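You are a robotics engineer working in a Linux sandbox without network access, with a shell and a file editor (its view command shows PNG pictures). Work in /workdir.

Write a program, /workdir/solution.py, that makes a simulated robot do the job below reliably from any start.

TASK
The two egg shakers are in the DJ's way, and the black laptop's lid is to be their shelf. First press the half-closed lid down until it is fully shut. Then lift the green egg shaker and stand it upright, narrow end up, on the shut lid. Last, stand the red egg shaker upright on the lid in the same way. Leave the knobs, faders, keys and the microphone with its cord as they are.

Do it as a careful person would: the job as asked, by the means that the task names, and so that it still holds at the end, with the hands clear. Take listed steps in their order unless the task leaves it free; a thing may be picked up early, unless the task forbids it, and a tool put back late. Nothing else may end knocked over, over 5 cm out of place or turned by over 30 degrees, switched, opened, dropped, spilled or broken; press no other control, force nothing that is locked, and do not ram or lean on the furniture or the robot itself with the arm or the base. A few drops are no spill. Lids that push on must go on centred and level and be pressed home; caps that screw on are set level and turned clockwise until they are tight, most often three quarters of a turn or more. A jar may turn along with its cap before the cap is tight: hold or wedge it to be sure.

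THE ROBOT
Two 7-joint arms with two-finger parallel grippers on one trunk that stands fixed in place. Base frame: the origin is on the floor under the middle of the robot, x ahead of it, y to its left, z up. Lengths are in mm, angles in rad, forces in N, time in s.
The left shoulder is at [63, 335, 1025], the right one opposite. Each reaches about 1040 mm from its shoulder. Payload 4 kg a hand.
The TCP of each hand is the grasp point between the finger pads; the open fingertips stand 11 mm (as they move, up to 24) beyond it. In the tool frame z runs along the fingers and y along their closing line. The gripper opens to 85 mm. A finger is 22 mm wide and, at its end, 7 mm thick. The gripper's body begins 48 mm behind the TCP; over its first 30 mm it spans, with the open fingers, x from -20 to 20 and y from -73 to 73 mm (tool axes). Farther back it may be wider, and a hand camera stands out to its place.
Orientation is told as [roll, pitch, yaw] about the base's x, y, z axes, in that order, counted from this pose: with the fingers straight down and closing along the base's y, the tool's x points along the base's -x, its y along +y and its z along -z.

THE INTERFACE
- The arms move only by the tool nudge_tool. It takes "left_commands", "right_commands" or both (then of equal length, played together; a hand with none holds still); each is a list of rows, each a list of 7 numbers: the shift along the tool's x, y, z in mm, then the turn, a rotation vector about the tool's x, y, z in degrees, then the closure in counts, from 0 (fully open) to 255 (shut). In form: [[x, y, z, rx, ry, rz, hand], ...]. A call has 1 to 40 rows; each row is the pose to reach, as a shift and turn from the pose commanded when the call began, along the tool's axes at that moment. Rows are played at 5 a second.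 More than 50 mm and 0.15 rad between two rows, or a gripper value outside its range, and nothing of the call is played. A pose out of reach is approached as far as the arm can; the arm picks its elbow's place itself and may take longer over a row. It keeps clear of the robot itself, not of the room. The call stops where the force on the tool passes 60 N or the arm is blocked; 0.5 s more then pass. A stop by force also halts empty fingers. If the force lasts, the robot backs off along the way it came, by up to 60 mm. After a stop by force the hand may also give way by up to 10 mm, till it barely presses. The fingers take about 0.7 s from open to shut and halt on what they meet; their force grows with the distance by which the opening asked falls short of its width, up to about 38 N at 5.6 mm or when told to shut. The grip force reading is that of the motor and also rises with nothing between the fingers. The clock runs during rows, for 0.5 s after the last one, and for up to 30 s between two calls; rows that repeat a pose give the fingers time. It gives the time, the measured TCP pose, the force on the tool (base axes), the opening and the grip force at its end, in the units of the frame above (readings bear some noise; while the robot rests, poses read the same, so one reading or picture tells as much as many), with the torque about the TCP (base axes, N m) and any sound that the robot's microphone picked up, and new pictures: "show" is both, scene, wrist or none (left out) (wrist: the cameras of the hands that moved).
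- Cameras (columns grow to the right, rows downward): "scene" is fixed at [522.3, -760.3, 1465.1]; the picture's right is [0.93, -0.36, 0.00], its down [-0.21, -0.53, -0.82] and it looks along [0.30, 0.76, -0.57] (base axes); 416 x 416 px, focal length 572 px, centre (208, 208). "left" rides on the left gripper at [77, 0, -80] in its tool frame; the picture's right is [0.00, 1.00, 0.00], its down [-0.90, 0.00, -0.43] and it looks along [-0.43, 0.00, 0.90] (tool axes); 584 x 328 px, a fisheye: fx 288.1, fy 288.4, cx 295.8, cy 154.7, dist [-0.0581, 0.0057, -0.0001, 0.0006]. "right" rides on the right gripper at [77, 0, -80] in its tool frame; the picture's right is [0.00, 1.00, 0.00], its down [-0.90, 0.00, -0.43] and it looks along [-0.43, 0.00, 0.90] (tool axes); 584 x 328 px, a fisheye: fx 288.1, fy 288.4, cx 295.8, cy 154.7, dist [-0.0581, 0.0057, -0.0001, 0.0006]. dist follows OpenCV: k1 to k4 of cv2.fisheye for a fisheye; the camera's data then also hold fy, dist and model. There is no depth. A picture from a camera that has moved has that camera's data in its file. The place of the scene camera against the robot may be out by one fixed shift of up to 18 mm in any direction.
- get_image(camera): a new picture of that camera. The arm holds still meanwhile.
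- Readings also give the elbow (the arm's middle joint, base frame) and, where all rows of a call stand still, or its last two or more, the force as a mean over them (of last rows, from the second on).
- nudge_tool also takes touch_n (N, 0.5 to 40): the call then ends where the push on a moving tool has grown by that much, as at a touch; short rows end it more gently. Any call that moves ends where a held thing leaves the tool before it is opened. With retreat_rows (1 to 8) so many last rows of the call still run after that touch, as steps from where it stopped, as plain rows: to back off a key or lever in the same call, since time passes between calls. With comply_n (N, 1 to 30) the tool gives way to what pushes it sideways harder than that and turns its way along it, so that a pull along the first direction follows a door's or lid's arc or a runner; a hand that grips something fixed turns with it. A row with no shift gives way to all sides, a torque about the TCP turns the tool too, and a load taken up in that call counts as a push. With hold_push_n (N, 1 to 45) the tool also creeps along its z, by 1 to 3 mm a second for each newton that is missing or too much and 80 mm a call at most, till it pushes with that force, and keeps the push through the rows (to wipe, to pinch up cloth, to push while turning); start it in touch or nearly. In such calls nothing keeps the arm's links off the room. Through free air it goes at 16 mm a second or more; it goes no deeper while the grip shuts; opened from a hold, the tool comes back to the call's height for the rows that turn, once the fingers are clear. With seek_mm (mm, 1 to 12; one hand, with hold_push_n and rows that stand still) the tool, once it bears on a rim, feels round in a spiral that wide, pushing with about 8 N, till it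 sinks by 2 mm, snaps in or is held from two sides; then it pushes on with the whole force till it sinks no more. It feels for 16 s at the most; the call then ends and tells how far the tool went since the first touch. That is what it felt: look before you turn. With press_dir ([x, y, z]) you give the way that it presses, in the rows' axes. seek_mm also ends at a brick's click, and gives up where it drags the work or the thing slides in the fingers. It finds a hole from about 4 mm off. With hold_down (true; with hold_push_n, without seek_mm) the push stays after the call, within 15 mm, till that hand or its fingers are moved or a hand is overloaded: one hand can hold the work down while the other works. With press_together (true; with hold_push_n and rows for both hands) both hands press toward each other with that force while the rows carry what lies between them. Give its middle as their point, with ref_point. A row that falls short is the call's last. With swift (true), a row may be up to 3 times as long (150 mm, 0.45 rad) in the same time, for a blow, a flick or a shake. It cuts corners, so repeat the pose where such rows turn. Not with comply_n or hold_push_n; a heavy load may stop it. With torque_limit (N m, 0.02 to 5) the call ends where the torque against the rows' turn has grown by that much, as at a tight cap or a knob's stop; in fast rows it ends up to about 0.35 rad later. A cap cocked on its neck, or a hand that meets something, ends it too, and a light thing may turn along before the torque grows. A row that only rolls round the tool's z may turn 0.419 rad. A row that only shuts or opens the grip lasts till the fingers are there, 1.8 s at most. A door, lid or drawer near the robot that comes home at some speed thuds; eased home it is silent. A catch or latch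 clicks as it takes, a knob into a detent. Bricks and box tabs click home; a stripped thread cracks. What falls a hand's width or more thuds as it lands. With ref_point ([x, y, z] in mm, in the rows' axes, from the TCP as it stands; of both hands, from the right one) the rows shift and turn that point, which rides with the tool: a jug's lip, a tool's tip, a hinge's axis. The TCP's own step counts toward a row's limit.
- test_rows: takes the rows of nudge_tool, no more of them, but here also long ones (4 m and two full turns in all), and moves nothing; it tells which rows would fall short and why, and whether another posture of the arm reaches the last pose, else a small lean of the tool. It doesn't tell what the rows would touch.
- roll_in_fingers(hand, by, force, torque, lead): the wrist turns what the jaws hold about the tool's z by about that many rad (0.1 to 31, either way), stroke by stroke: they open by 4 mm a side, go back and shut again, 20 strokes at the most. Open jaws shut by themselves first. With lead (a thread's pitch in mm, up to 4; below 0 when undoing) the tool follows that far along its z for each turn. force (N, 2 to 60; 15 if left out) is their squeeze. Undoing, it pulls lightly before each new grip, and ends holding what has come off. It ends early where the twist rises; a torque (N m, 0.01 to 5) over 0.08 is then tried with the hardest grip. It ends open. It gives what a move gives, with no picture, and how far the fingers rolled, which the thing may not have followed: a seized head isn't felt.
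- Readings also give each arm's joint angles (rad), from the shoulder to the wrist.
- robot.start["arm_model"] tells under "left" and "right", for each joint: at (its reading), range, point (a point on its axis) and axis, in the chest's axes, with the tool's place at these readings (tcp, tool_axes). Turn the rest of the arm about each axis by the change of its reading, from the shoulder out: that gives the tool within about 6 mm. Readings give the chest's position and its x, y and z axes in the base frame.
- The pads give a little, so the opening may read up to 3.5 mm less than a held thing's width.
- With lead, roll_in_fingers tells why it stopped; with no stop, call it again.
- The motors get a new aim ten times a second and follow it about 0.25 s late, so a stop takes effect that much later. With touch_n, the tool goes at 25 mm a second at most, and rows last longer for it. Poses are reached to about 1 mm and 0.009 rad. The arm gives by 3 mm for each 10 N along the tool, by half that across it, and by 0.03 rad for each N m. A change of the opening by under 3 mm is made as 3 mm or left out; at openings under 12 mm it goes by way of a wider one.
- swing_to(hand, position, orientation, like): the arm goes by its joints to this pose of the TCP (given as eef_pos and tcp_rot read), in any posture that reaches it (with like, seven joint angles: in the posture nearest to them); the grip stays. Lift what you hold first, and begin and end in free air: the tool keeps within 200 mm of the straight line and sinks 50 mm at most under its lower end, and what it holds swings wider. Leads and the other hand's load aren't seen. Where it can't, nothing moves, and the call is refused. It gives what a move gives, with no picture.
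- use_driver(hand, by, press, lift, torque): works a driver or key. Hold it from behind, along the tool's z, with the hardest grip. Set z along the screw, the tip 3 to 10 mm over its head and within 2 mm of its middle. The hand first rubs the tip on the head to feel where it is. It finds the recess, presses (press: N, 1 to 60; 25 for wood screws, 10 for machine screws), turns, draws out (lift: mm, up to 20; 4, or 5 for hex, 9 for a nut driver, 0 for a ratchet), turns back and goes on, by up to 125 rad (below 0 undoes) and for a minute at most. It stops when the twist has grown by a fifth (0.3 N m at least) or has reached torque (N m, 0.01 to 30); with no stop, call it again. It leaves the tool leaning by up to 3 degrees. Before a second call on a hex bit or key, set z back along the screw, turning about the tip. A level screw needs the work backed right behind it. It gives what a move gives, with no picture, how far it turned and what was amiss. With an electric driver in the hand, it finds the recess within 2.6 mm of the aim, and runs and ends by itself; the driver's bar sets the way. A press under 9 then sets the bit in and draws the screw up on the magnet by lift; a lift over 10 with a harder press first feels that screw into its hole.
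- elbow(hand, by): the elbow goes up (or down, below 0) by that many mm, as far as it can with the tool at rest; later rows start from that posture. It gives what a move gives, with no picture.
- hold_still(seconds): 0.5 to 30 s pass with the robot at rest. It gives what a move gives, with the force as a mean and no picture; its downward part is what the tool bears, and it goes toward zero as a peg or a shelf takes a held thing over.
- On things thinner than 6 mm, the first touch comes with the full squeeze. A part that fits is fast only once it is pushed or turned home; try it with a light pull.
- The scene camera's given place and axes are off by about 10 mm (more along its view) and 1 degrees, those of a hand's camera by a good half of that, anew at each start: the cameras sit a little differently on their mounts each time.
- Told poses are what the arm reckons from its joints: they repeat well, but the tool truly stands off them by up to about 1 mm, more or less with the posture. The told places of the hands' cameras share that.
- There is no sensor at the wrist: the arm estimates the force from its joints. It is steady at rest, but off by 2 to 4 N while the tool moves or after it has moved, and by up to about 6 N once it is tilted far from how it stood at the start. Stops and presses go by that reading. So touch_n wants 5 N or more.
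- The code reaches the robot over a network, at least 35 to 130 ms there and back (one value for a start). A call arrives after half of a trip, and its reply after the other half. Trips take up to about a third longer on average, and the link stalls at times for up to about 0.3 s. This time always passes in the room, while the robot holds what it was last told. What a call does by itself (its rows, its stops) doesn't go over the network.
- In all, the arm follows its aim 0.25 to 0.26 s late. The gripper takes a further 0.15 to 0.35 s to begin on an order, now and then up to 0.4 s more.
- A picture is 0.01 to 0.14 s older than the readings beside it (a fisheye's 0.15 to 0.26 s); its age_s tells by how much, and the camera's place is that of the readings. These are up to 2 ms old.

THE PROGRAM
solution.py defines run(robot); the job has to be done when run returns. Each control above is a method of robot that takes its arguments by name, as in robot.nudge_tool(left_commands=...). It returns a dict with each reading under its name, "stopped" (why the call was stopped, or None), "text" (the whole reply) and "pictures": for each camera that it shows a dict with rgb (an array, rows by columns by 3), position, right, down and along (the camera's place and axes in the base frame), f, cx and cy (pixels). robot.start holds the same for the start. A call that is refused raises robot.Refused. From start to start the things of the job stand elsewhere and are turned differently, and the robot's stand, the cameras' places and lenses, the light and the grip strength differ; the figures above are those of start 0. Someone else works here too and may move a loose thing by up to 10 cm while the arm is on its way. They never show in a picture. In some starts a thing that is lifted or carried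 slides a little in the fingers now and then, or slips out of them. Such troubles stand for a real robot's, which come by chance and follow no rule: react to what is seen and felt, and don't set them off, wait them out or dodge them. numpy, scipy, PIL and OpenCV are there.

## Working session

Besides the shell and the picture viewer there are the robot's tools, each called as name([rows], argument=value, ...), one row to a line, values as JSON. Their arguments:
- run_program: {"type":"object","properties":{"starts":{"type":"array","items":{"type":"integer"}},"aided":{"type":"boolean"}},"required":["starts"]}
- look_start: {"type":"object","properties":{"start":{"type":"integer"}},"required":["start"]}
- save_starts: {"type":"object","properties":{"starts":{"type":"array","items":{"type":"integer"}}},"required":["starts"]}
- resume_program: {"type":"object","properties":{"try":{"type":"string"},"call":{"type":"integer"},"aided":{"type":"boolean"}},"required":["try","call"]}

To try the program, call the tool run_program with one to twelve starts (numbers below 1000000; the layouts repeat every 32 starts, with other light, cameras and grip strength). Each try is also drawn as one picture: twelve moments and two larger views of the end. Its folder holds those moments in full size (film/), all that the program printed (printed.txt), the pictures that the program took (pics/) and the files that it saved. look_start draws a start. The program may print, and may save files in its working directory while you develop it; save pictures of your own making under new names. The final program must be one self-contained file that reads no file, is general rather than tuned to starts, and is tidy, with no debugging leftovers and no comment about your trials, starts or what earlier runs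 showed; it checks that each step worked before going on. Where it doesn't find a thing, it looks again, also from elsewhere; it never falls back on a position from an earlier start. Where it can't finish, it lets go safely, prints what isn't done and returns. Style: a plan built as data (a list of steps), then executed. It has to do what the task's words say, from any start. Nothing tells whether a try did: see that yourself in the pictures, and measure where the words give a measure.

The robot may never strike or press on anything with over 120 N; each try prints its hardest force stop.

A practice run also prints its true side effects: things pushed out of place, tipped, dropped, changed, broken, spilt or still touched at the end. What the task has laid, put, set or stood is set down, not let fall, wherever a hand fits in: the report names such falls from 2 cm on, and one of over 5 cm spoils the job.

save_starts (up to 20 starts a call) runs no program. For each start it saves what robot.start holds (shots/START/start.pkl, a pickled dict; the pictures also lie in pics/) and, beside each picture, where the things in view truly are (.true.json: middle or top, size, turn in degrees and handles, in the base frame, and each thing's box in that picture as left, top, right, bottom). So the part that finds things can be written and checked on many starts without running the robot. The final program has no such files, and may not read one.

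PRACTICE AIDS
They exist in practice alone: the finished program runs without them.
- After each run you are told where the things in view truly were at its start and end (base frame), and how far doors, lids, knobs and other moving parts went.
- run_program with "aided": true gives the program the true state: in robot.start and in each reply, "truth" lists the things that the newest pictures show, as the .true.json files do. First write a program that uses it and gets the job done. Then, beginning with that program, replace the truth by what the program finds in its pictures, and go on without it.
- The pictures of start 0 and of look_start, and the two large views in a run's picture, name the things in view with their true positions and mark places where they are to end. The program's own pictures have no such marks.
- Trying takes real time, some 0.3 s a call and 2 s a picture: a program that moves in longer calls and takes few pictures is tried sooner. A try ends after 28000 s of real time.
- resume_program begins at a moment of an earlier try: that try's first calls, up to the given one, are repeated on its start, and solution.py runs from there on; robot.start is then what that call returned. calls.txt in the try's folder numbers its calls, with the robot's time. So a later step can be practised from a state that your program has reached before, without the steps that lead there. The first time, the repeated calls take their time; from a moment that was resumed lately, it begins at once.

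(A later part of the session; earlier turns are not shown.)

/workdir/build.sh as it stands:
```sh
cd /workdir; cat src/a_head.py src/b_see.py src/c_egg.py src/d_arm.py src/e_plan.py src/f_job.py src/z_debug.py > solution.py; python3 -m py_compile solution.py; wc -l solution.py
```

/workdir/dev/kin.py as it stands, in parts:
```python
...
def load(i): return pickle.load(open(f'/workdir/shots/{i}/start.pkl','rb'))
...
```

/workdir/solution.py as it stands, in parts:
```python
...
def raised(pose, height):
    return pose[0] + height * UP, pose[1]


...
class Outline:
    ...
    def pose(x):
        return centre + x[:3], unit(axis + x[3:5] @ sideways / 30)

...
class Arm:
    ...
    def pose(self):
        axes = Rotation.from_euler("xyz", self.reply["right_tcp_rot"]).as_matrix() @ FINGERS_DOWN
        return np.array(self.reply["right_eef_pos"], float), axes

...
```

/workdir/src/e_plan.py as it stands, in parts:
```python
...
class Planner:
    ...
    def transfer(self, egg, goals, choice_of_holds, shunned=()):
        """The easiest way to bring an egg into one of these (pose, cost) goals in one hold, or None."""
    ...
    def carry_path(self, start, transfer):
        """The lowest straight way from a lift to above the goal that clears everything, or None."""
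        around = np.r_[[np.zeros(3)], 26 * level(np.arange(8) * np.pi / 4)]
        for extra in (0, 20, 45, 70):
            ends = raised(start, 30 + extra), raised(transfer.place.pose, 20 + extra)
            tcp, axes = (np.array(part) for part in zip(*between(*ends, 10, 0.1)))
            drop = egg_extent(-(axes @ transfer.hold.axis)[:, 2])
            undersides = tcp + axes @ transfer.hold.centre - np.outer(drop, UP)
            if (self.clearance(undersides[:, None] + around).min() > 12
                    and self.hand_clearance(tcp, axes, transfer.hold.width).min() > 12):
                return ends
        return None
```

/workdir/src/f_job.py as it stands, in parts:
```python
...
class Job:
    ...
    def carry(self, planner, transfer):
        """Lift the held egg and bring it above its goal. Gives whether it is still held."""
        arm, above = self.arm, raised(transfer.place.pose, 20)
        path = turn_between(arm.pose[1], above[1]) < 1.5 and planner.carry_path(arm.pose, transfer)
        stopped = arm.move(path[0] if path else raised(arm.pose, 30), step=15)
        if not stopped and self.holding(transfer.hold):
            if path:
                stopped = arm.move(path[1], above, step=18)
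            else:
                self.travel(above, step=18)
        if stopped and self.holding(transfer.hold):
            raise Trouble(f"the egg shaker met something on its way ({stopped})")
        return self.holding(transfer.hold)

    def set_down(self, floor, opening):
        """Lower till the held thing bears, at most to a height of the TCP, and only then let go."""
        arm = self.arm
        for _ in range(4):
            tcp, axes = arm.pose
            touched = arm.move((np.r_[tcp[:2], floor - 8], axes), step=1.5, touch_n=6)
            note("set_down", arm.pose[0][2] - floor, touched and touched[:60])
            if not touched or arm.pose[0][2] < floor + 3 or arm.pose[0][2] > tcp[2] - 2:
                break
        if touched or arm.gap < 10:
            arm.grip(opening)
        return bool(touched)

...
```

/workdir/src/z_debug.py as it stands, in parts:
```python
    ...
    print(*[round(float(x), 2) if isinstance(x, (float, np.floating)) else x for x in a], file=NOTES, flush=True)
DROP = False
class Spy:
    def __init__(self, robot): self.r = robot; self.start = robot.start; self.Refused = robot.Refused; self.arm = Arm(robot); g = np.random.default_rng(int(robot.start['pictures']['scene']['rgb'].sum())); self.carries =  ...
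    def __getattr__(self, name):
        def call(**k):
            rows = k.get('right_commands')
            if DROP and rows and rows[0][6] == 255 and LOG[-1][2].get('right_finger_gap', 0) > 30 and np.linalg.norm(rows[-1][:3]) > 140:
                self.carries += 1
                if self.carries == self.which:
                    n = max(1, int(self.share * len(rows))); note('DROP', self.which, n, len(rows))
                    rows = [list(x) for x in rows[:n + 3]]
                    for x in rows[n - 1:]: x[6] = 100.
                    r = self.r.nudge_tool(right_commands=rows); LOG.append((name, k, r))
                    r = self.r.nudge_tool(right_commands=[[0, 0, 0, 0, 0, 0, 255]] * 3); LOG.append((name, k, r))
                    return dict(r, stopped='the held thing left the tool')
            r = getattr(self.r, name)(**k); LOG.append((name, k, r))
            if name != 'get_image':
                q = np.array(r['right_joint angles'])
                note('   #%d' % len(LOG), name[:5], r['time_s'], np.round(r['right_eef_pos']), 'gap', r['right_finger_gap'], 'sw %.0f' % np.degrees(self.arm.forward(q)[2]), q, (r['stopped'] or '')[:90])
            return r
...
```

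```bash
cd /workdir; python3 - <<'E'
import pickle,glob,numpy as np
for d in sorted(glob.glob('runs/00[678]*')):
    L=pickle.load(open(d+'/log.pkl','rb')); out=[]
    for i,(n,k,r) in enumerate(L):
        if k.get('touch_n')==6:
            p=L[i-1][2]; out.append('%.1f>%.1f %s F%s>%s'%(p['right_eef_pos'][2],r['right_eef_pos'][2],(r['stopped'] or '')[11:17],p['right_contact_force'],r['right_contact_force']))
    if d[-2:] in('33','36','37','t2'): print(d[-3:],*out,sep='\n   ')
E
grep -B4 -A3 "set_down 20" runs/008_start33/notes.txt | cut -c1-130;  sed -n '/DROP/,$p' runs/008_start34/notes.txt | sed -n '1,24p' | cut -c1-150
```

```text
rt2
   880.7>868.6 row 13 F[0.6, -1.8, -0.8]>[0.8, -1.3, 1.5]
   868.6>868.6 row 6  F[0.8, -1.3, 1.5]>[1.1, -2.4, 1.2]
   878.9>861.1 row 19 F[1.6, 0.1, 0.1]>[2.2, -0.8, 0.6]
t33
   881.5>860.9 row 19 F[-0.9, 0.6, -0.5]>[1.9, 1.9, 1.0]
   882.6>881.8 row 9  F[1.5, 1.8, 2.5]>[1.5, 2.6, 0.0]
t36
   881.2>863.4 row 16 F[0.8, -0.1, -0.7]>[-1.3, -0.7, 1.0]
   879.8>866.0 row 16 F[-0.5, 0.8, 0.1]>[-1.2, 0.3, -0.1]
   866.0>866.2 row 6  F[-1.2, 0.3, -0.1]>[-0.6, 0.6, 0.1]
t37
   875.7>860.2 row 17 F[1.6, -1.3, -4.7]>[3.2, -0.3, -3.0]
   860.2>860.3 row 6  F[3.2, -0.3, -3.0]>[3.1, -0.7, -2.7]
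   879.4>861.0 row 17 F[0.4, -0.2, -3.6]>[0.8, -0.2, -1.5]
grip 38.9
   #69 nudge 97.6 [ 864. -298.  915.] gap 38.9 sw 21 [-0.14  0.93 -0.42  1.13  0.74  0.5  -0.55] 
   #70 nudge 100.7 [924. -95. 883.] gap 37.2 sw 43 [ 0.06  1.27 -0.73  0.56  0.69  0.74  0.02] 
   #71 nudge 103.0 [924. -95. 882.] gap 37.2 sw 43 [ 0.06  1.27 -0.73  0.57  0.69  0.73  0.02] stopped in row 9 (right hand): the 
set_down 20.63 stopped in row 9 (right hand): the force on the tool changed
   #72 nudge 104.5 [924. -96. 882.] gap 63.1 sw 43 [ 0.06  1.27 -0.73  0.55  0.68  0.75  0.03] 
   #73 nudge 107.0 [ 886. -113.  963.] gap 63.1 sw 40 [-0.01  1.08 -0.73  0.75  0.65  0.77 -0.04] 
   #74 nudge 108.5 [ 851. -114.  955.] gap 85.2 sw 35 [ 0.12  1.08 -0.62  0.6   0.64  1.07 -0.22] 
DROP 2 3 17
   #57 nudge 94.4 [ 866. -258.  942.] gap 0.0 sw 34 [-0.3   0.95 -0.73  1.3   1.38  0.38 -0.92] 
   #58 nudge 96.2 [ 759. -280. 1043.] gap 85.3 sw 49 [-0.42  0.84 -1.11  1.1   0.89  1.09 -0.34] 
   #60 nudge 98.4 [ 762. -291.  990.] gap 85.3 sw 50 [-0.27  0.97 -1.02  0.86  0.89  1.34 -0.37] 
   #62 nudge 100.5 [ 728. -338.  948.] gap 85.3 sw 57 [-0.88  1.03 -1.25  1.61  1.08  0.48 -0.09] 
inspect red [ 821.23 -286.13  879.41] [0. 0. 1.] 0.21 2
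plan red 50.0 [2.83 0.   7.79] 85.0 [ 968.22 -109.15  857.5 ] [0. 0. 1.] 0.98
   #64 nudge 103.1 [ 760. -291.  945.] gap 85.3 sw -3 [ 0.1   0.62  0.1   1.75  0.75 -0.13 -0.74] 
close_in 70 (array([ 809.84, -314.69,  880.59]), np.float64(0.26989266832768205))
   #66 nudge 104.1 [ 760. -291.  945.] gap 85.3 sw -3 [ 0.1   0.62  0.1   1.75  0.74 -0.13 -0.74] 
plan red 50.0 [2.83 0.   7.79] 85.0 [ 968.22 -109.15  857.5 ] [0. 0. 1.] 0.98
   #67 nudge 106.4 [ 760. -291. 1059.] gap 85.3 sw 14 [-0.26  0.5  -0.45  1.58  0.68  0.28 -0.53] 
   #68 swing 109.9 [ 748. -314. 1060.] gap 85.3 sw 32 [-0.56  0.61 -0.96  1.61  1.34  0.55 -1.08] 
   #69 nudge 111.4 [ 749. -314.  946.] gap 85.3 sw 31 [-0.47  0.76 -0.8   1.77  1.97  0.48 -1.7 ] 
close_in 70 (array([ 809.32, -315.09,  880.8 ]), np.float64(0.21468678369257607))
   #71 nudge 112.5 [ 767. -315.  923.] gap 85.3 sw 32 [-0.45  0.83 -0.78  1.72  2.01  0.5  -1.7 ] 
close_in 45 (array([ 809.83, -315.28,  880.84]), np.float64(0.21318344999331396))
   #73 nudge 113.5 [ 767. -315.  925.] gap 85.3 sw 32 [-0.45  0.82 -0.78  1.72  2.02  0.5  -1.71] 
close_in 45 (array([ 809.48, -314.56,  880.34]), np.float64(0.1990634844101339))
   #75 nudge 116.5 [ 802. -314.  883.] gap 85.3 sw 35 [-0.41  0.95 -0.76  1.62  2.09  0.51 -1.72] 
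close_in 0 (array([ 810.13, -315.12,  881.29]), np.float64(0.4203803884735621))
   #77 nudge 118.7 [ 802. -314.  883.] gap 39.9 sw 35 [-0.41  0.95 -0.76  1.62  2.09  0.51 -1.72] 
grip 39.9
   #78 nudge 119.8 [ 802. -314.  913.] gap 39.9 sw 33 [-0.4   0.89 -0.75  1.6   1.95  0.47 -1.62] 
```

```bash
cd /workdir; python3 - <<'E'
s=open('src/f_job.py').read()
s=s.replace('''        for _ in range(4):
            tcp, axes = arm.pose''','''        for probe in range(4):
            tcp, axes = arm.pose''').replace("arm.pose[0][2] > tcp[2] - 2:","(probe > 0 and arm.pose[0][2] > tcp[2] - 2):")
s=s.replace("raised(transfer.place.pose, 20)","raised(transfer.place.pose, 26)")
open('src/f_job.py','w').write(s)
s=open('src/e_plan.py').read()
s=s.replace("raised(transfer.place.pose, 20 + extra)","raised(transfer.place.pose, 26 + extra)")
open('src/e_plan.py','w').write(s)
s=open('src/z_debug.py').read()
s=s.replace('''                    rows = [list(x) for x in rows[:n + 3]]
                    for x in rows[n - 1:]: x[6] = 100.
                    r = self.r.nudge_tool(right_commands=rows); LOG.append((name, k, r))
''','''                    r = self.r.nudge_tool(right_commands=rows[:n + 1]); LOG.append((name, k, r))
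                    w = self.tip
                    rows = [[0, 0, 0, *(float(x) for x in w * min(i, 6) / 6), 255. if i < 7 else 60.] for i in range(1, 11)]
                    r = self.r.nudge_tool(right_commands=rows); LOG.append((name, k, r))
''').replace("self.share = g.uniform(0.05, 0.75)","self.share = g.uniform(0.1, 0.9); self.tip = np.array([g.uniform(-20, 20), -35., 0])")
open('src/z_debug.py','w').write(s)
E
sh build.sh; sed -i 's/^DROP = False/DROP = True/' solution.py
```

```text
1039 solution.py
```

run_program(starts=[38,39,40,41])

```text
start 38: the program ran to its end; ended at 101 s after 59 calls; force stops 0; side effects: shaker tipped; picture: runs/009_start38/film.png
truly, at the start (base frame, mm): laptop lid middle [983.0, -52.0, 885.0], turned to 30.0 degrees (shut 0.0, open 116.0); egg shaker middle [715.0, -134.0, 879.0], turned 40.0 degrees; laptop middle [973.0, -62.0, 810.0], turned -45.0 degrees; egg shaker middle [878.0, -341.0, 879.0], turned -140.0 degrees; broadcast microphone middle [443.0, -11.0, 1203.0], turned to -0.0 degrees (shut -40.0, open 30.0); controller left play key middle [609.0, -206.0, 837.0], slid to -0.0 (shut 0.0, open 2.0); controller left cue key middle [628.0, -225.0, 837.0], slid to -0.0 (shut 0.0, open 2.0); controller left sync key middle [648.0, -244.0, 837.0], slid to -0.0 (shut 0.0, open 2.0); controller left pad one middle [631.0, -184.0, 837.0], slid to -0.0 (shut 0.0, open 2.0); controller left pad two middle [647.0, -200.0, 837.0], slid to -0.0 (shut 0.0, open 2.0); controller left pad three middle [662.0, -215.0, 837.0], slid to -0.0 (shut 0.0, open 2.0); controller left pad four middle [678.0, -231.0, 837.0], slid to -0.0 (shut 0.0, open 2.0); controller left tempo slider middle [692.0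, -248.0, 843.0], slid to 20.0 (shut 0.0, open 40.0); jog wheel cover middle [526.0, -95.0, 800.0], turned -153.0 degrees; controller crossfader middle [721.0, -318.0, 843.0], slid to 22.0 (shut 0.0, open 44.0); left jog wheel middle [720.0, -151.0, 844.0], turned to -0.0 degrees (shut 0.0, open 360.0)
truly, at the end (base frame, mm): laptop lid middle [972.0, -63.0, 826.0], turned to -0.0 degrees (shut 0.0, open 116.0); egg shaker middle [873.0, -38.0, 857.0], turned 54.0 degrees; laptop middle [973.0, -62.0, 810.0], turned -45.0 degrees; egg shaker middle [974.0, -267.0, 819.0], turned 46.0 degrees; broadcast microphone middle [443.0, -11.0, 1203.0], turned to -0.0 degrees (shut -40.0, open 30.0); controller right treble knob middle [848.0, -242.0, 846.0], turned to 135.0 degrees (shut 0.0, open 270.0); controller right gain knob middle [866.0, -225.0, 846.0], turned to 135.0 degrees (shut 0.0, open 270.0); controller right bass knob middle [831.0, -260.0, 846.0], turned to 135.0 degrees (shut 0.0, open 270.0); right jog wheel middle [888.0, -316.0, 844.0], turned to -0.5 degrees (shut 0.0, open 360.0); controller right filter knob middle [813.0, -278.0, 846.0], turned to 135.0 degrees (shut 0.0, open 270.0); controller master knob middle [816.0, -221.0, 846.0], turned to 135.0 degrees (shut 0.0, open 270.0); controller browse knob middle [837.0, -199.0, 845.0], turned to 0.0 degrees (shut 0.0, open 270.0); controller load key middle [800.0, -238.0, 837.0], slid to -0.0 (shut 0.0, open 2.0); controller left treble knob middle [794.0, -189.0, 846.0], turned to 135.0 degrees (shut 0.0, open 270.0); controller left gain knob middle [812.0, -171.0, 846.0], turned to 135.0 degrees (shut 0.0, open 270.0); controller left bass knob middle [777.0, -207.0, 846.0], turned to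 135.0 degrees (shut 0.0, open 270.0)
truly, parts that move: laptop lid turns from 0 (shut) to 116 (open) degrees: 30 at the start, -0 to 30 on the way, -0 at the end; broadcast microphone turns from -40 (shut) to 30 (open) degrees: -0 at the start, -0 to -0 on the way, -0 at the end; controller left play key slides from 0 (shut) to 2 (open) mm: -0 at the start, -0 to -0 on the way, -0 at the end; controller left cue key slides from 0 (shut) to 2 (open) mm: -0 at the start, -0 to -0 on the way, -0 at the end; controller left sync key slides from 0 (shut) to 2 (open) mm: -0 at the start, -0 to -0 on the way, -0 at the end; controller left pad one slides from 0 (shut) to 2 (open) mm: -0 at the start, -0 to -0 on the way, -0 at the end; controller left pad two slides from 0 (shut) to 2 (open) mm: -0 at the start, -0 to -0 on the way, -0 at the end; controller left pad three slides from 0 (shut) to 2 (open) mm: -0 at the start, -0 to -0 on the way, -0 at the end
Done: find the egg shakers and the controller.
Done: press the laptop's lid shut.
Done: stand the green egg shaker on the lid.
Stopped: the egg shaker met something on its way (the held thing left the tool).
Not done: stand the red egg shaker on the lid; check the shelf with the hand clear.

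start 39: the program ran to its end; ended at 129 s after 65 calls; force stops 0; side effects: shaker tipped; picture: runs/009_start39/film.png
truly, at the start (base frame, mm): laptop lid middle [913.0, -52.0, 885.0], turned to 30.0 degrees (shut 0.0, open 116.0); egg shaker middle [631.0, -139.0, 879.0], turned -3.0 degrees; laptop middle [902.0, -62.0, 810.0], turned -45.0 degrees; egg shaker middle [842.0, -316.0, 879.0], turned -65.0 degrees; jog wheel cover middle [452.0, 20.0, 800.0], turned 110.0 degrees; mixer channel one fader middle [558.0, 250.0, 880.0], slid to 57.0 (shut 0.0, open 60.0); mixer channel two fader middle [577.0, 228.0, 879.0], slid to 54.0 (shut 0.0, open 60.0); twist tie middle [543.0, 124.0, 802.0], turned -135.0 degrees; mixer channel three fader middle [599.0, 210.0, 880.0], slid to 57.0 (shut 0.0, open 60.0); controller left play key middle [538.0, -207.0, 837.0], slid to -0.0 (shut 0.0, open 2.0); mixer channel four fader middle [619.0, 190.0, 880.0], slid to 57.0 (shut 0.0, open 60.0); controller left cue key middle [558.0, -225.0, 837.0], slid to -0.0 (shut 0.0, open 2.0); mixer channel one pan knob middle [587.0, 278.0, 886.0], turned to 135.0 degrees (shut 0.0, open 270.0); controller left pad one middle [560.0, -184.0, 837.0], slid to -0.0 (shut 0.0, open 2.0); jog wheel cover middle [455.0, -95.0, 800.0], turned -153.0 degrees; mixer channel five fader middle [639.0, 170.0, 880.0], slid to 57.0 (shut 0.0, open 60.0)
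truly, at the end (base frame, mm): laptop lid middle [901.0, -64.0, 826.0], turned to -0.0 degrees (shut 0.0, open 116.0); egg shaker middle [687.0, -57.0, 838.0], turned 107.0 degrees; laptop middle [902.0, -62.0, 810.0], turned -45.0 degrees; egg shaker middle [842.0, -317.0, 879.0], turned -65.0 degrees; left jog wheel middle [650.0, -151.0, 844.0], turned to -1.2 degrees (shut 0.0, open 360.0); mixer main fader middle [692.0, 37.0, 873.0], slid to -0.0 (shut 0.0, open 60.0); drumstick middle [722.0, -65.0, 807.0], turned 134.0 degrees; drumstick middle [723.0, -86.0, 807.0], turned 134.0 degrees; controller left gain knob middle [742.0, -172.0, 846.0], turned to 135.0 degrees (shut 0.0, open 270.0); controller left treble knob middle [724.0, -190.0, 846.0], turned to 135.0 degrees (shut 0.0, open 270.0); controller left bass knob middle [706.0, -207.0, 846.0], turned to 135.0 degrees (shut 0.0, open 270.0); mixer echo return fader middle [661.0, 68.0, 873.0], slid to -0.0 (shut 0.0, open 60.0); controller cord middle [749.0, -153.0, 803.0]; controller left filter knob middle [689.0, -225.0, 846.0], turned to 135.0 degrees (shut 0.0, open 270.0); controller left pad one middle [561.0, -184.0, 837.0], slid to -0.0 (shut 0.0, open 2.0); controller left pad two middle [576.0, -200.0, 837.0], slid to -0.0 (shut 0.0, open 2.0)
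truly, parts that move: laptop lid turns from 0 (shut) to 116 (open) degrees: 30 at the start, -0 to 30 on the way, -0 at the end; mixer channel one fader slides from 0 (shut) to 60 (open) mm: 57 at the start, 57 to 57 on the way, 57 at the end; mixer channel two fader slides from 0 (shut) to 60 (open) mm: 54 at the start, 54 to 54 on the way, 54 at the end; mixer channel three fader slides from 0 (shut) to 60 (open) mm: 57 at the start, 57 to 57 on the way, 57 at the end; controller left play key slides from 0 (shut) to 2 (open) mm: -0 at the start, -0 to -0 on the way, -0 at the end; mixer channel four fader slides from 0 (shut) to 60 (open) mm: 57 at the start, 57 to 57 on the way, 57 at the end; controller left cue key slides from 0 (shut) to 2 (open) mm: -0 at the start, -0 to -0 on the way, -0 at the end; mixer channel one pan knob turns from 0 (shut) to 270 (open) degrees: 135 at the start, 135 to 135 on the way, 135 at the end
Done: find the egg shakers and the controller.
Done: press the laptop's lid shut.
The green egg shaker slipped out of the fingers; looking for it.
Stopped: it found no way there; nothing moved.
Not done: stand the green egg shaker on the lid; stand the red egg shaker on the lid; check the shelf with the hand clear.

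start 40: the program ran to its end; ended at 102 s after 57 calls; force stops 0; side effects: none; picture: runs/009_start40/film.png
truly, at the start (base frame, mm): laptop lid middle [913.0, -52.0, 885.0], turned to 30.0 degrees (shut 0.0, open 116.0); egg shaker middle [640.0, -146.0, 879.0], turned 130.0 degrees; laptop middle [902.0, -62.0, 810.0], turned -45.0 degrees; egg shaker middle [839.0, -301.0, 879.0], turned -125.0 degrees; microphone yoke middle [404.0, 12.0, 1234.0], turned to 0.0 degrees (shut -60.0, open 60.0); microphone boom arm middle [486.0, 159.0, 1334.0], turned to -0.0 degrees (shut -22.0, open 25.0); broadcast microphone middle [372.0, -11.0, 1203.0], turned to -0.0 degrees (shut -40.0, open 30.0); mixer channel three fader middle [599.0, 210.0, 880.0], slid to 57.0 (shut 0.0, open 60.0); mixer channel four fader middle [619.0, 190.0, 880.0], slid to 57.0 (shut 0.0, open 60.0); mixer channel two fader middle [576.0, 228.0, 879.0], slid to 54.0 (shut 0.0, open 60.0); mixer channel five fader middle [639.0, 170.0, 880.0], slid to 57.0 (shut 0.0, open 60.0); mixer channel one fader middle [558.0, 250.0, 880.0], slid to 57.0 (shut 0.0, open 60.0); mixer channel six fader middle [659.0, 150.0, 880.0], slid to 57.0 (shut 0.0, open 60.0); mixer channel three pan knob middle [627.0, 238.0, 886.0], turned to 135.0 degrees (shut 0.0, open 270.0); mixer channel four pan knob middle [647.0, 218.0, 886.0], turned to 135.0 degrees (shut 0.0, open 270.0); mixer monitor fader middle [645.0, 84.0, 873.0], slid to -0.0 (shut 0.0, open 60.0)
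truly, at the end (base frame, mm): laptop lid middle [901.0, -63.0, 826.0], turned to -0.0 degrees (shut 0.0, open 116.0); egg shaker middle [808.0, -43.0, 857.0], turned 131.0 degrees; laptop middle [902.0, -62.0, 810.0], turned -45.0 degrees; egg shaker middle [877.0, -147.0, 857.0], turned -102.0 degrees; controller right gain knob middle [795.0, -225.0, 846.0], turned to 135.0 degrees (shut 0.0, open 270.0); controller browse knob middle [767.0, -199.0, 845.0], turned to 0.0 degrees (shut 0.0, open 270.0); controller right treble knob middle [778.0, -242.0, 846.0], turned to 135.0 degrees (shut 0.0, open 270.0); controller left gain knob middle [741.0, -171.0, 846.0], turned to 135.0 degrees (shut 0.0, open 270.0); controller master knob middle [746.0, -221.0, 846.0], turned to 135.0 degrees (shut 0.0, open 270.0); controller left treble knob middle [724.0, -189.0, 846.0], turned to 135.0 degrees (shut 0.0, open 270.0); controller right bass knob middle [760.0, -260.0, 846.0], turned to 135.0 degrees (shut 0.0, open 270.0); controller cord middle [749.0, -153.0, 803.0]; controller load key middle [729.0, -238.0, 837.0], slid to -0.0 (shut 0.0, open 2.0); controller left bass knob middle [706.0, -207.0, 846.0], turned to 135.0 degrees (shut 0.0, open 270.0); right jog wheel middle [817.0, -316.0, 844.0], turned to 0.9 degrees (shut 0.0, open 360.0); controller right filter knob middle [743.0, -278.0, 846.0], turned to 135.0 degrees (shut 0.0, open 270.0)
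truly, parts that move: laptop lid turns from 0 (shut) to 116 (open) degrees: 30 at the start, -0 to 30 on the way, -0 at the end; microphone yoke turns from -60 (shut) to 60 (open) degrees: 0 at the start, 0 to 0 on the way, 0 at the end; microphone boom arm turns from -22 (shut) to 25 (open) degrees: -0 at the start, -0 to -0 on the way, -0 at the end; broadcast microphone turns from -40 (shut) to 30 (open) degrees: -0 at the start, -0 to -0 on the way, -0 at the end; mixer channel three fader slides from 0 (shut) to 60 (open) mm: 57 at the start, 57 to 57 on the way, 57 at the end; mixer channel four fader slides from 0 (shut) to 60 (open) mm: 57 at the start, 57 to 57 on the way, 57 at the end; mixer channel two fader slides from 0 (shut) to 60 (open) mm: 54 at the start, 54 to 54 on the way, 54 at the end; mixer channel five fader slides from 0 (shut) to 60 (open) mm: 57 at the start, 57 to 57 on the way, 57 at the end
Done: find the egg shakers and the controller.
Done: press the laptop's lid shut.
Done: stand the green egg shaker on the lid.
Stopped: the egg shaker met something on its way (the held thing left the tool).
Not done: stand the red egg shaker on the lid; check the shelf with the hand clear.

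start 41: the program ran to its end; ended at 70 s after 39 calls; force stops 0; side effects: shaker tipped; picture: runs/009_start41/film.png
truly, at the start (base frame, mm): laptop lid middle [913.0, -52.0, 885.0], turned to 30.0 degrees (shut 0.0, open 116.0); egg shaker middle [671.0, -156.0, 879.0], turned 62.0 degrees; laptop middle [902.0, -62.0, 810.0], turned -45.0 degrees; egg shaker middle [800.0, -313.0, 879.0], turned -136.0 degrees; microphone yoke middle [404.0, 12.0, 1234.0], turned to 0.0 degrees (shut -60.0, open 60.0); broadcast microphone middle [372.0, -11.0, 1203.0], turned to -0.0 degrees (shut -40.0, open 30.0); mixer monitor fader middle [645.0, 84.0, 873.0], slid to -0.0 (shut 0.0, open 60.0); mixer echo return fader middle [661.0, 68.0, 873.0], slid to -0.0 (shut 0.0, open 60.0); mixer channel five fader middle [639.0, 170.0, 880.0], slid to 57.0 (shut 0.0, open 60.0); mixer channel six fader middle [659.0, 150.0, 880.0], slid to 57.0 (shut 0.0, open 60.0); mixer channel four fader middle [619.0, 190.0, 880.0], slid to 57.0 (shut 0.0, open 60.0); mixer channel three fader middle [599.0, 210.0, 880.0], slid to 57.0 (shut 0.0, open 60.0); mixer channel two fader middle [576.0, 228.0, 879.0], slid to 54.0 (shut 0.0, open 60.0); mixer main fader middle [692.0, 37.0, 873.0], slid to -0.0 (shut 0.0, open 60.0); mixer channel five pan knob middle [667.0, 198.0, 886.0], turned to 135.0 degrees (shut 0.0, open 270.0); mixer channel six pan knob middle [687.0, 178.0, 886.0], turned to 135.0 degrees (shut 0.0, open 270.0)
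truly, at the end (base frame, mm): laptop lid middle [901.0, -63.0, 826.0], turned to -0.0 degrees (shut 0.0, open 116.0); egg shaker middle [737.0, -108.0, 838.0], turned 84.0 degrees; laptop middle [902.0, -62.0, 810.0], turned -45.0 degrees; egg shaker middle [800.0, -313.0, 879.0], turned -136.0 degrees; drumstick middle [723.0, -65.0, 807.0], turned 134.0 degrees; drumstick middle [723.0, -86.0, 807.0], turned 134.0 degrees; controller left gain knob middle [741.0, -171.0, 846.0], turned to 135.0 degrees (shut 0.0, open 270.0); controller left treble knob middle [724.0, -189.0, 846.0], turned to 135.0 degrees (shut 0.0, open 270.0); mixer main fader middle [692.0, 37.0, 873.0], slid to -0.0 (shut 0.0, open 60.0); controller cord middle [749.0, -153.0, 803.0]; controller browse knob middle [767.0, -199.0, 845.0], turned to 0.0 degrees (shut 0.0, open 270.0); left jog wheel middle [649.0, -151.0, 844.0], turned to 0.0 degrees (shut 0.0, open 360.0); microphone yoke middle [404.0, 12.0, 1234.0], turned to 0.0 degrees (shut -60.0, open 60.0); controller left bass knob middle [706.0, -207.0, 846.0], turned to 135.0 degrees (shut 0.0, open 270.0); controller master knob middle [746.0, -221.0, 846.0], turned to 135.0 degrees (shut 0.0, open 270.0); controller right gain knob middle [795.0, -225.0, 846.0], turned to 135.0 degrees (shut 0.0, open 270.0)
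truly, parts that move: laptop lid turns from 0 (shut) to 116 (open) degrees: 30 at the start, -0 to 30 on the way, -0 at the end; microphone yoke turns from -60 (shut) to 60 (open) degrees: 0 at the start, 0 to 0 on the way, 0 at the end; broadcast microphone turns from -40 (shut) to 30 (open) degrees: -0 at the start, -0 to -0 on the way, -0 at the end; mixer monitor fader slides from 0 (shut) to 60 (open) mm: -0 at the start, -0 to -0 on the way, -0 at the end; mixer echo return fader slides from 0 (shut) to 60 (open) mm: -0 at the start, -0 to -0 on the way, -0 at the end; mixer channel five fader slides from 0 (shut) to 60 (open) mm: 57 at the start, 57 to 57 on the way, 57 at the end; mixer channel six fader slides from 0 (shut) to 60 (open) mm: 57 at the start, 57 to 57 on the way, 57 at the end; mixer channel four fader slides from 0 (shut) to 60 (open) mm: 57 at the start, 57 to 57 on the way, 57 at the end
Done: find the egg shakers and the controller.
Done: press the laptop's lid shut.
Stopped: the egg shaker met something on its way (the held thing left the tool).
Not done: stand the green egg shaker on the lid; stand the red egg shaker on the lid; check the shelf with the hand clear.
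```

```bash
cd /workdir; ls; cat src/build.sh; wc -l src/*.py; cat src/a_head.py
```

```text
__pycache__
build.sh
dev
pics
runs
shots
solution.py
src
start0
  103 src/a_head.py
  200 src/b_see.py
  144 src/c_egg.py
  110 src/d_arm.py
  149 src/e_plan.py
  300 src/f_job.py
   33 src/z_debug.py
 1039 total
"""Shut the laptop's lid, then stand the green and the red egg shaker upright on it.

Lengths are in mm and angles in rad. The right arm does all the work, guided by its hand camera.
"""
from contextlib import suppress
from dataclasses import dataclass
from itertools import product
from typing import Sequence

import cv2
import numpy as np
from scipy.ndimage import map_coordinates
from scipy.optimize import least_squares, minimize
from scipy.spatial.transform import Rotation

UP = np.array([0.0, 0.0, 1.0])
FINGERS_DOWN = np.diag([-1.0, 1.0, -1.0])

# An egg shaker's radius along its axis, from the flat foot to the narrow end.
EGG_PROFILE = np.array([(-28, 9.0), (-25, 13.0), (-19, 17.7), (-12, 19.7), (-5, 20.5), (3, 18.9), (11, 17.4),
                        (18, 14.5), (24, 10.2), (27.5, 6.0)])
EGG_FOOT = 28.0
EGG_WAIST = -5.0

# The laptop and the DJ controller; heights count from the table's top.
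LID_WIDTH, LID_DEPTH, LID_THICKNESS, HINGE_HEIGHT = 360.0, 234.0, 5.0, 24.0
DECK_HALF_WIDTH, DECK_FRONT, DECK_BACK, DECK_HEIGHT = 175.0, -136.0, 70.0, 36.0
WHEEL_OFFSET, WHEEL_RADIUS, WHEEL_HEIGHT = 118.0, 54.0, 51.0
LID_TOP = HINGE_HEIGHT + LID_THICKNESS

# What the hand stays above, in the controller's axes: left, right, near, far, height.
KEEP_OUT = [
    (-178, 178, -139, 73, DECK_HEIGHT),
    (-178, 178, -130, -73, 42),  # keys
    (-51, 51, -132, 62, 58),  # knobs and faders
    (-82, -58, -125, -52, 54),  # tempo faders
    (154, 178, -125, -52, 54),
    (-700, -182, 125, 700, 110),  # the mixer
]

# The arm.
UPPER_ARM, FOREARM, HAND_LENGTH = 421.0, 314.0, 310.0
ELBOW_OUT = np.radians(35)
FULLY_OPEN = 85.0
CAMERA_SEAT, CAMERA_AIM = np.array([77.0, 0.0, -80.0]), np.array([-0.25, 0.0, 0.97])
SAFE_HEIGHT, TURNING_HEIGHT = 140.0, 260.0


class Trouble(Exception):
    """A step cannot be finished."""


# ---------------------------------------------------------------- geometry

def unit(vector):
    return np.asarray(vector, float) / np.linalg.norm(vector)


def level(heading):
    """The horizontal unit vector of a heading."""
    return np.stack([np.cos(heading), np.sin(heading), np.zeros_like(heading)], -1)


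def heading_of(vector):
    return np.arctan2(vector[..., 1], vector[..., 0])


def attitude(heading, tilt):
    """Tool axes with the fingers tilted from straight down toward a heading, the camera on top."""
    ahead = level(float(heading))
    x = np.cos(tilt) * ahead + np.sin(tilt) * UP
    z = np.sin(tilt) * ahead - np.cos(tilt) * UP
    return np.column_stack([x, np.cross(z, x), z])


def rolled(axes, angle):
    return axes @ Rotation.from_rotvec([0, 0, angle]).as_matrix()


def lean_of(axis):
    return np.arccos(np.clip(axis[2], -1, 1))


def turn_between(axes, other):
    return np.arccos(np.clip((np.sum(axes * other, (-2, -1)) - 1) / 2, -1, 1))


def between(start, end, step, turn):
    """Evenly spaced poses after one pose and up to another."""
    twist = Rotation.from_matrix(start[1].T @ end[1]).as_rotvec()
    count = int(max(np.linalg.norm(end[0] - start[0]) / step, np.linalg.norm(twist) / turn)) + 1
    return [(start[0] + share * (end[0] - start[0]), start[1] @ Rotation.from_rotvec(share * twist).as_matrix())
            for share in np.arange(1, count + 1) / count]


def raised(pose, height):
    return pose[0] + height * UP, pose[1]


def backed_off(pose, distance):
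    """A pose drawn back along the fingers and a little upward."""
    return pose[0] - distance * pose[1][:, 2] + distance / 4 * UP, pose[1]
cat: src/build.sh: No such file or directory
```

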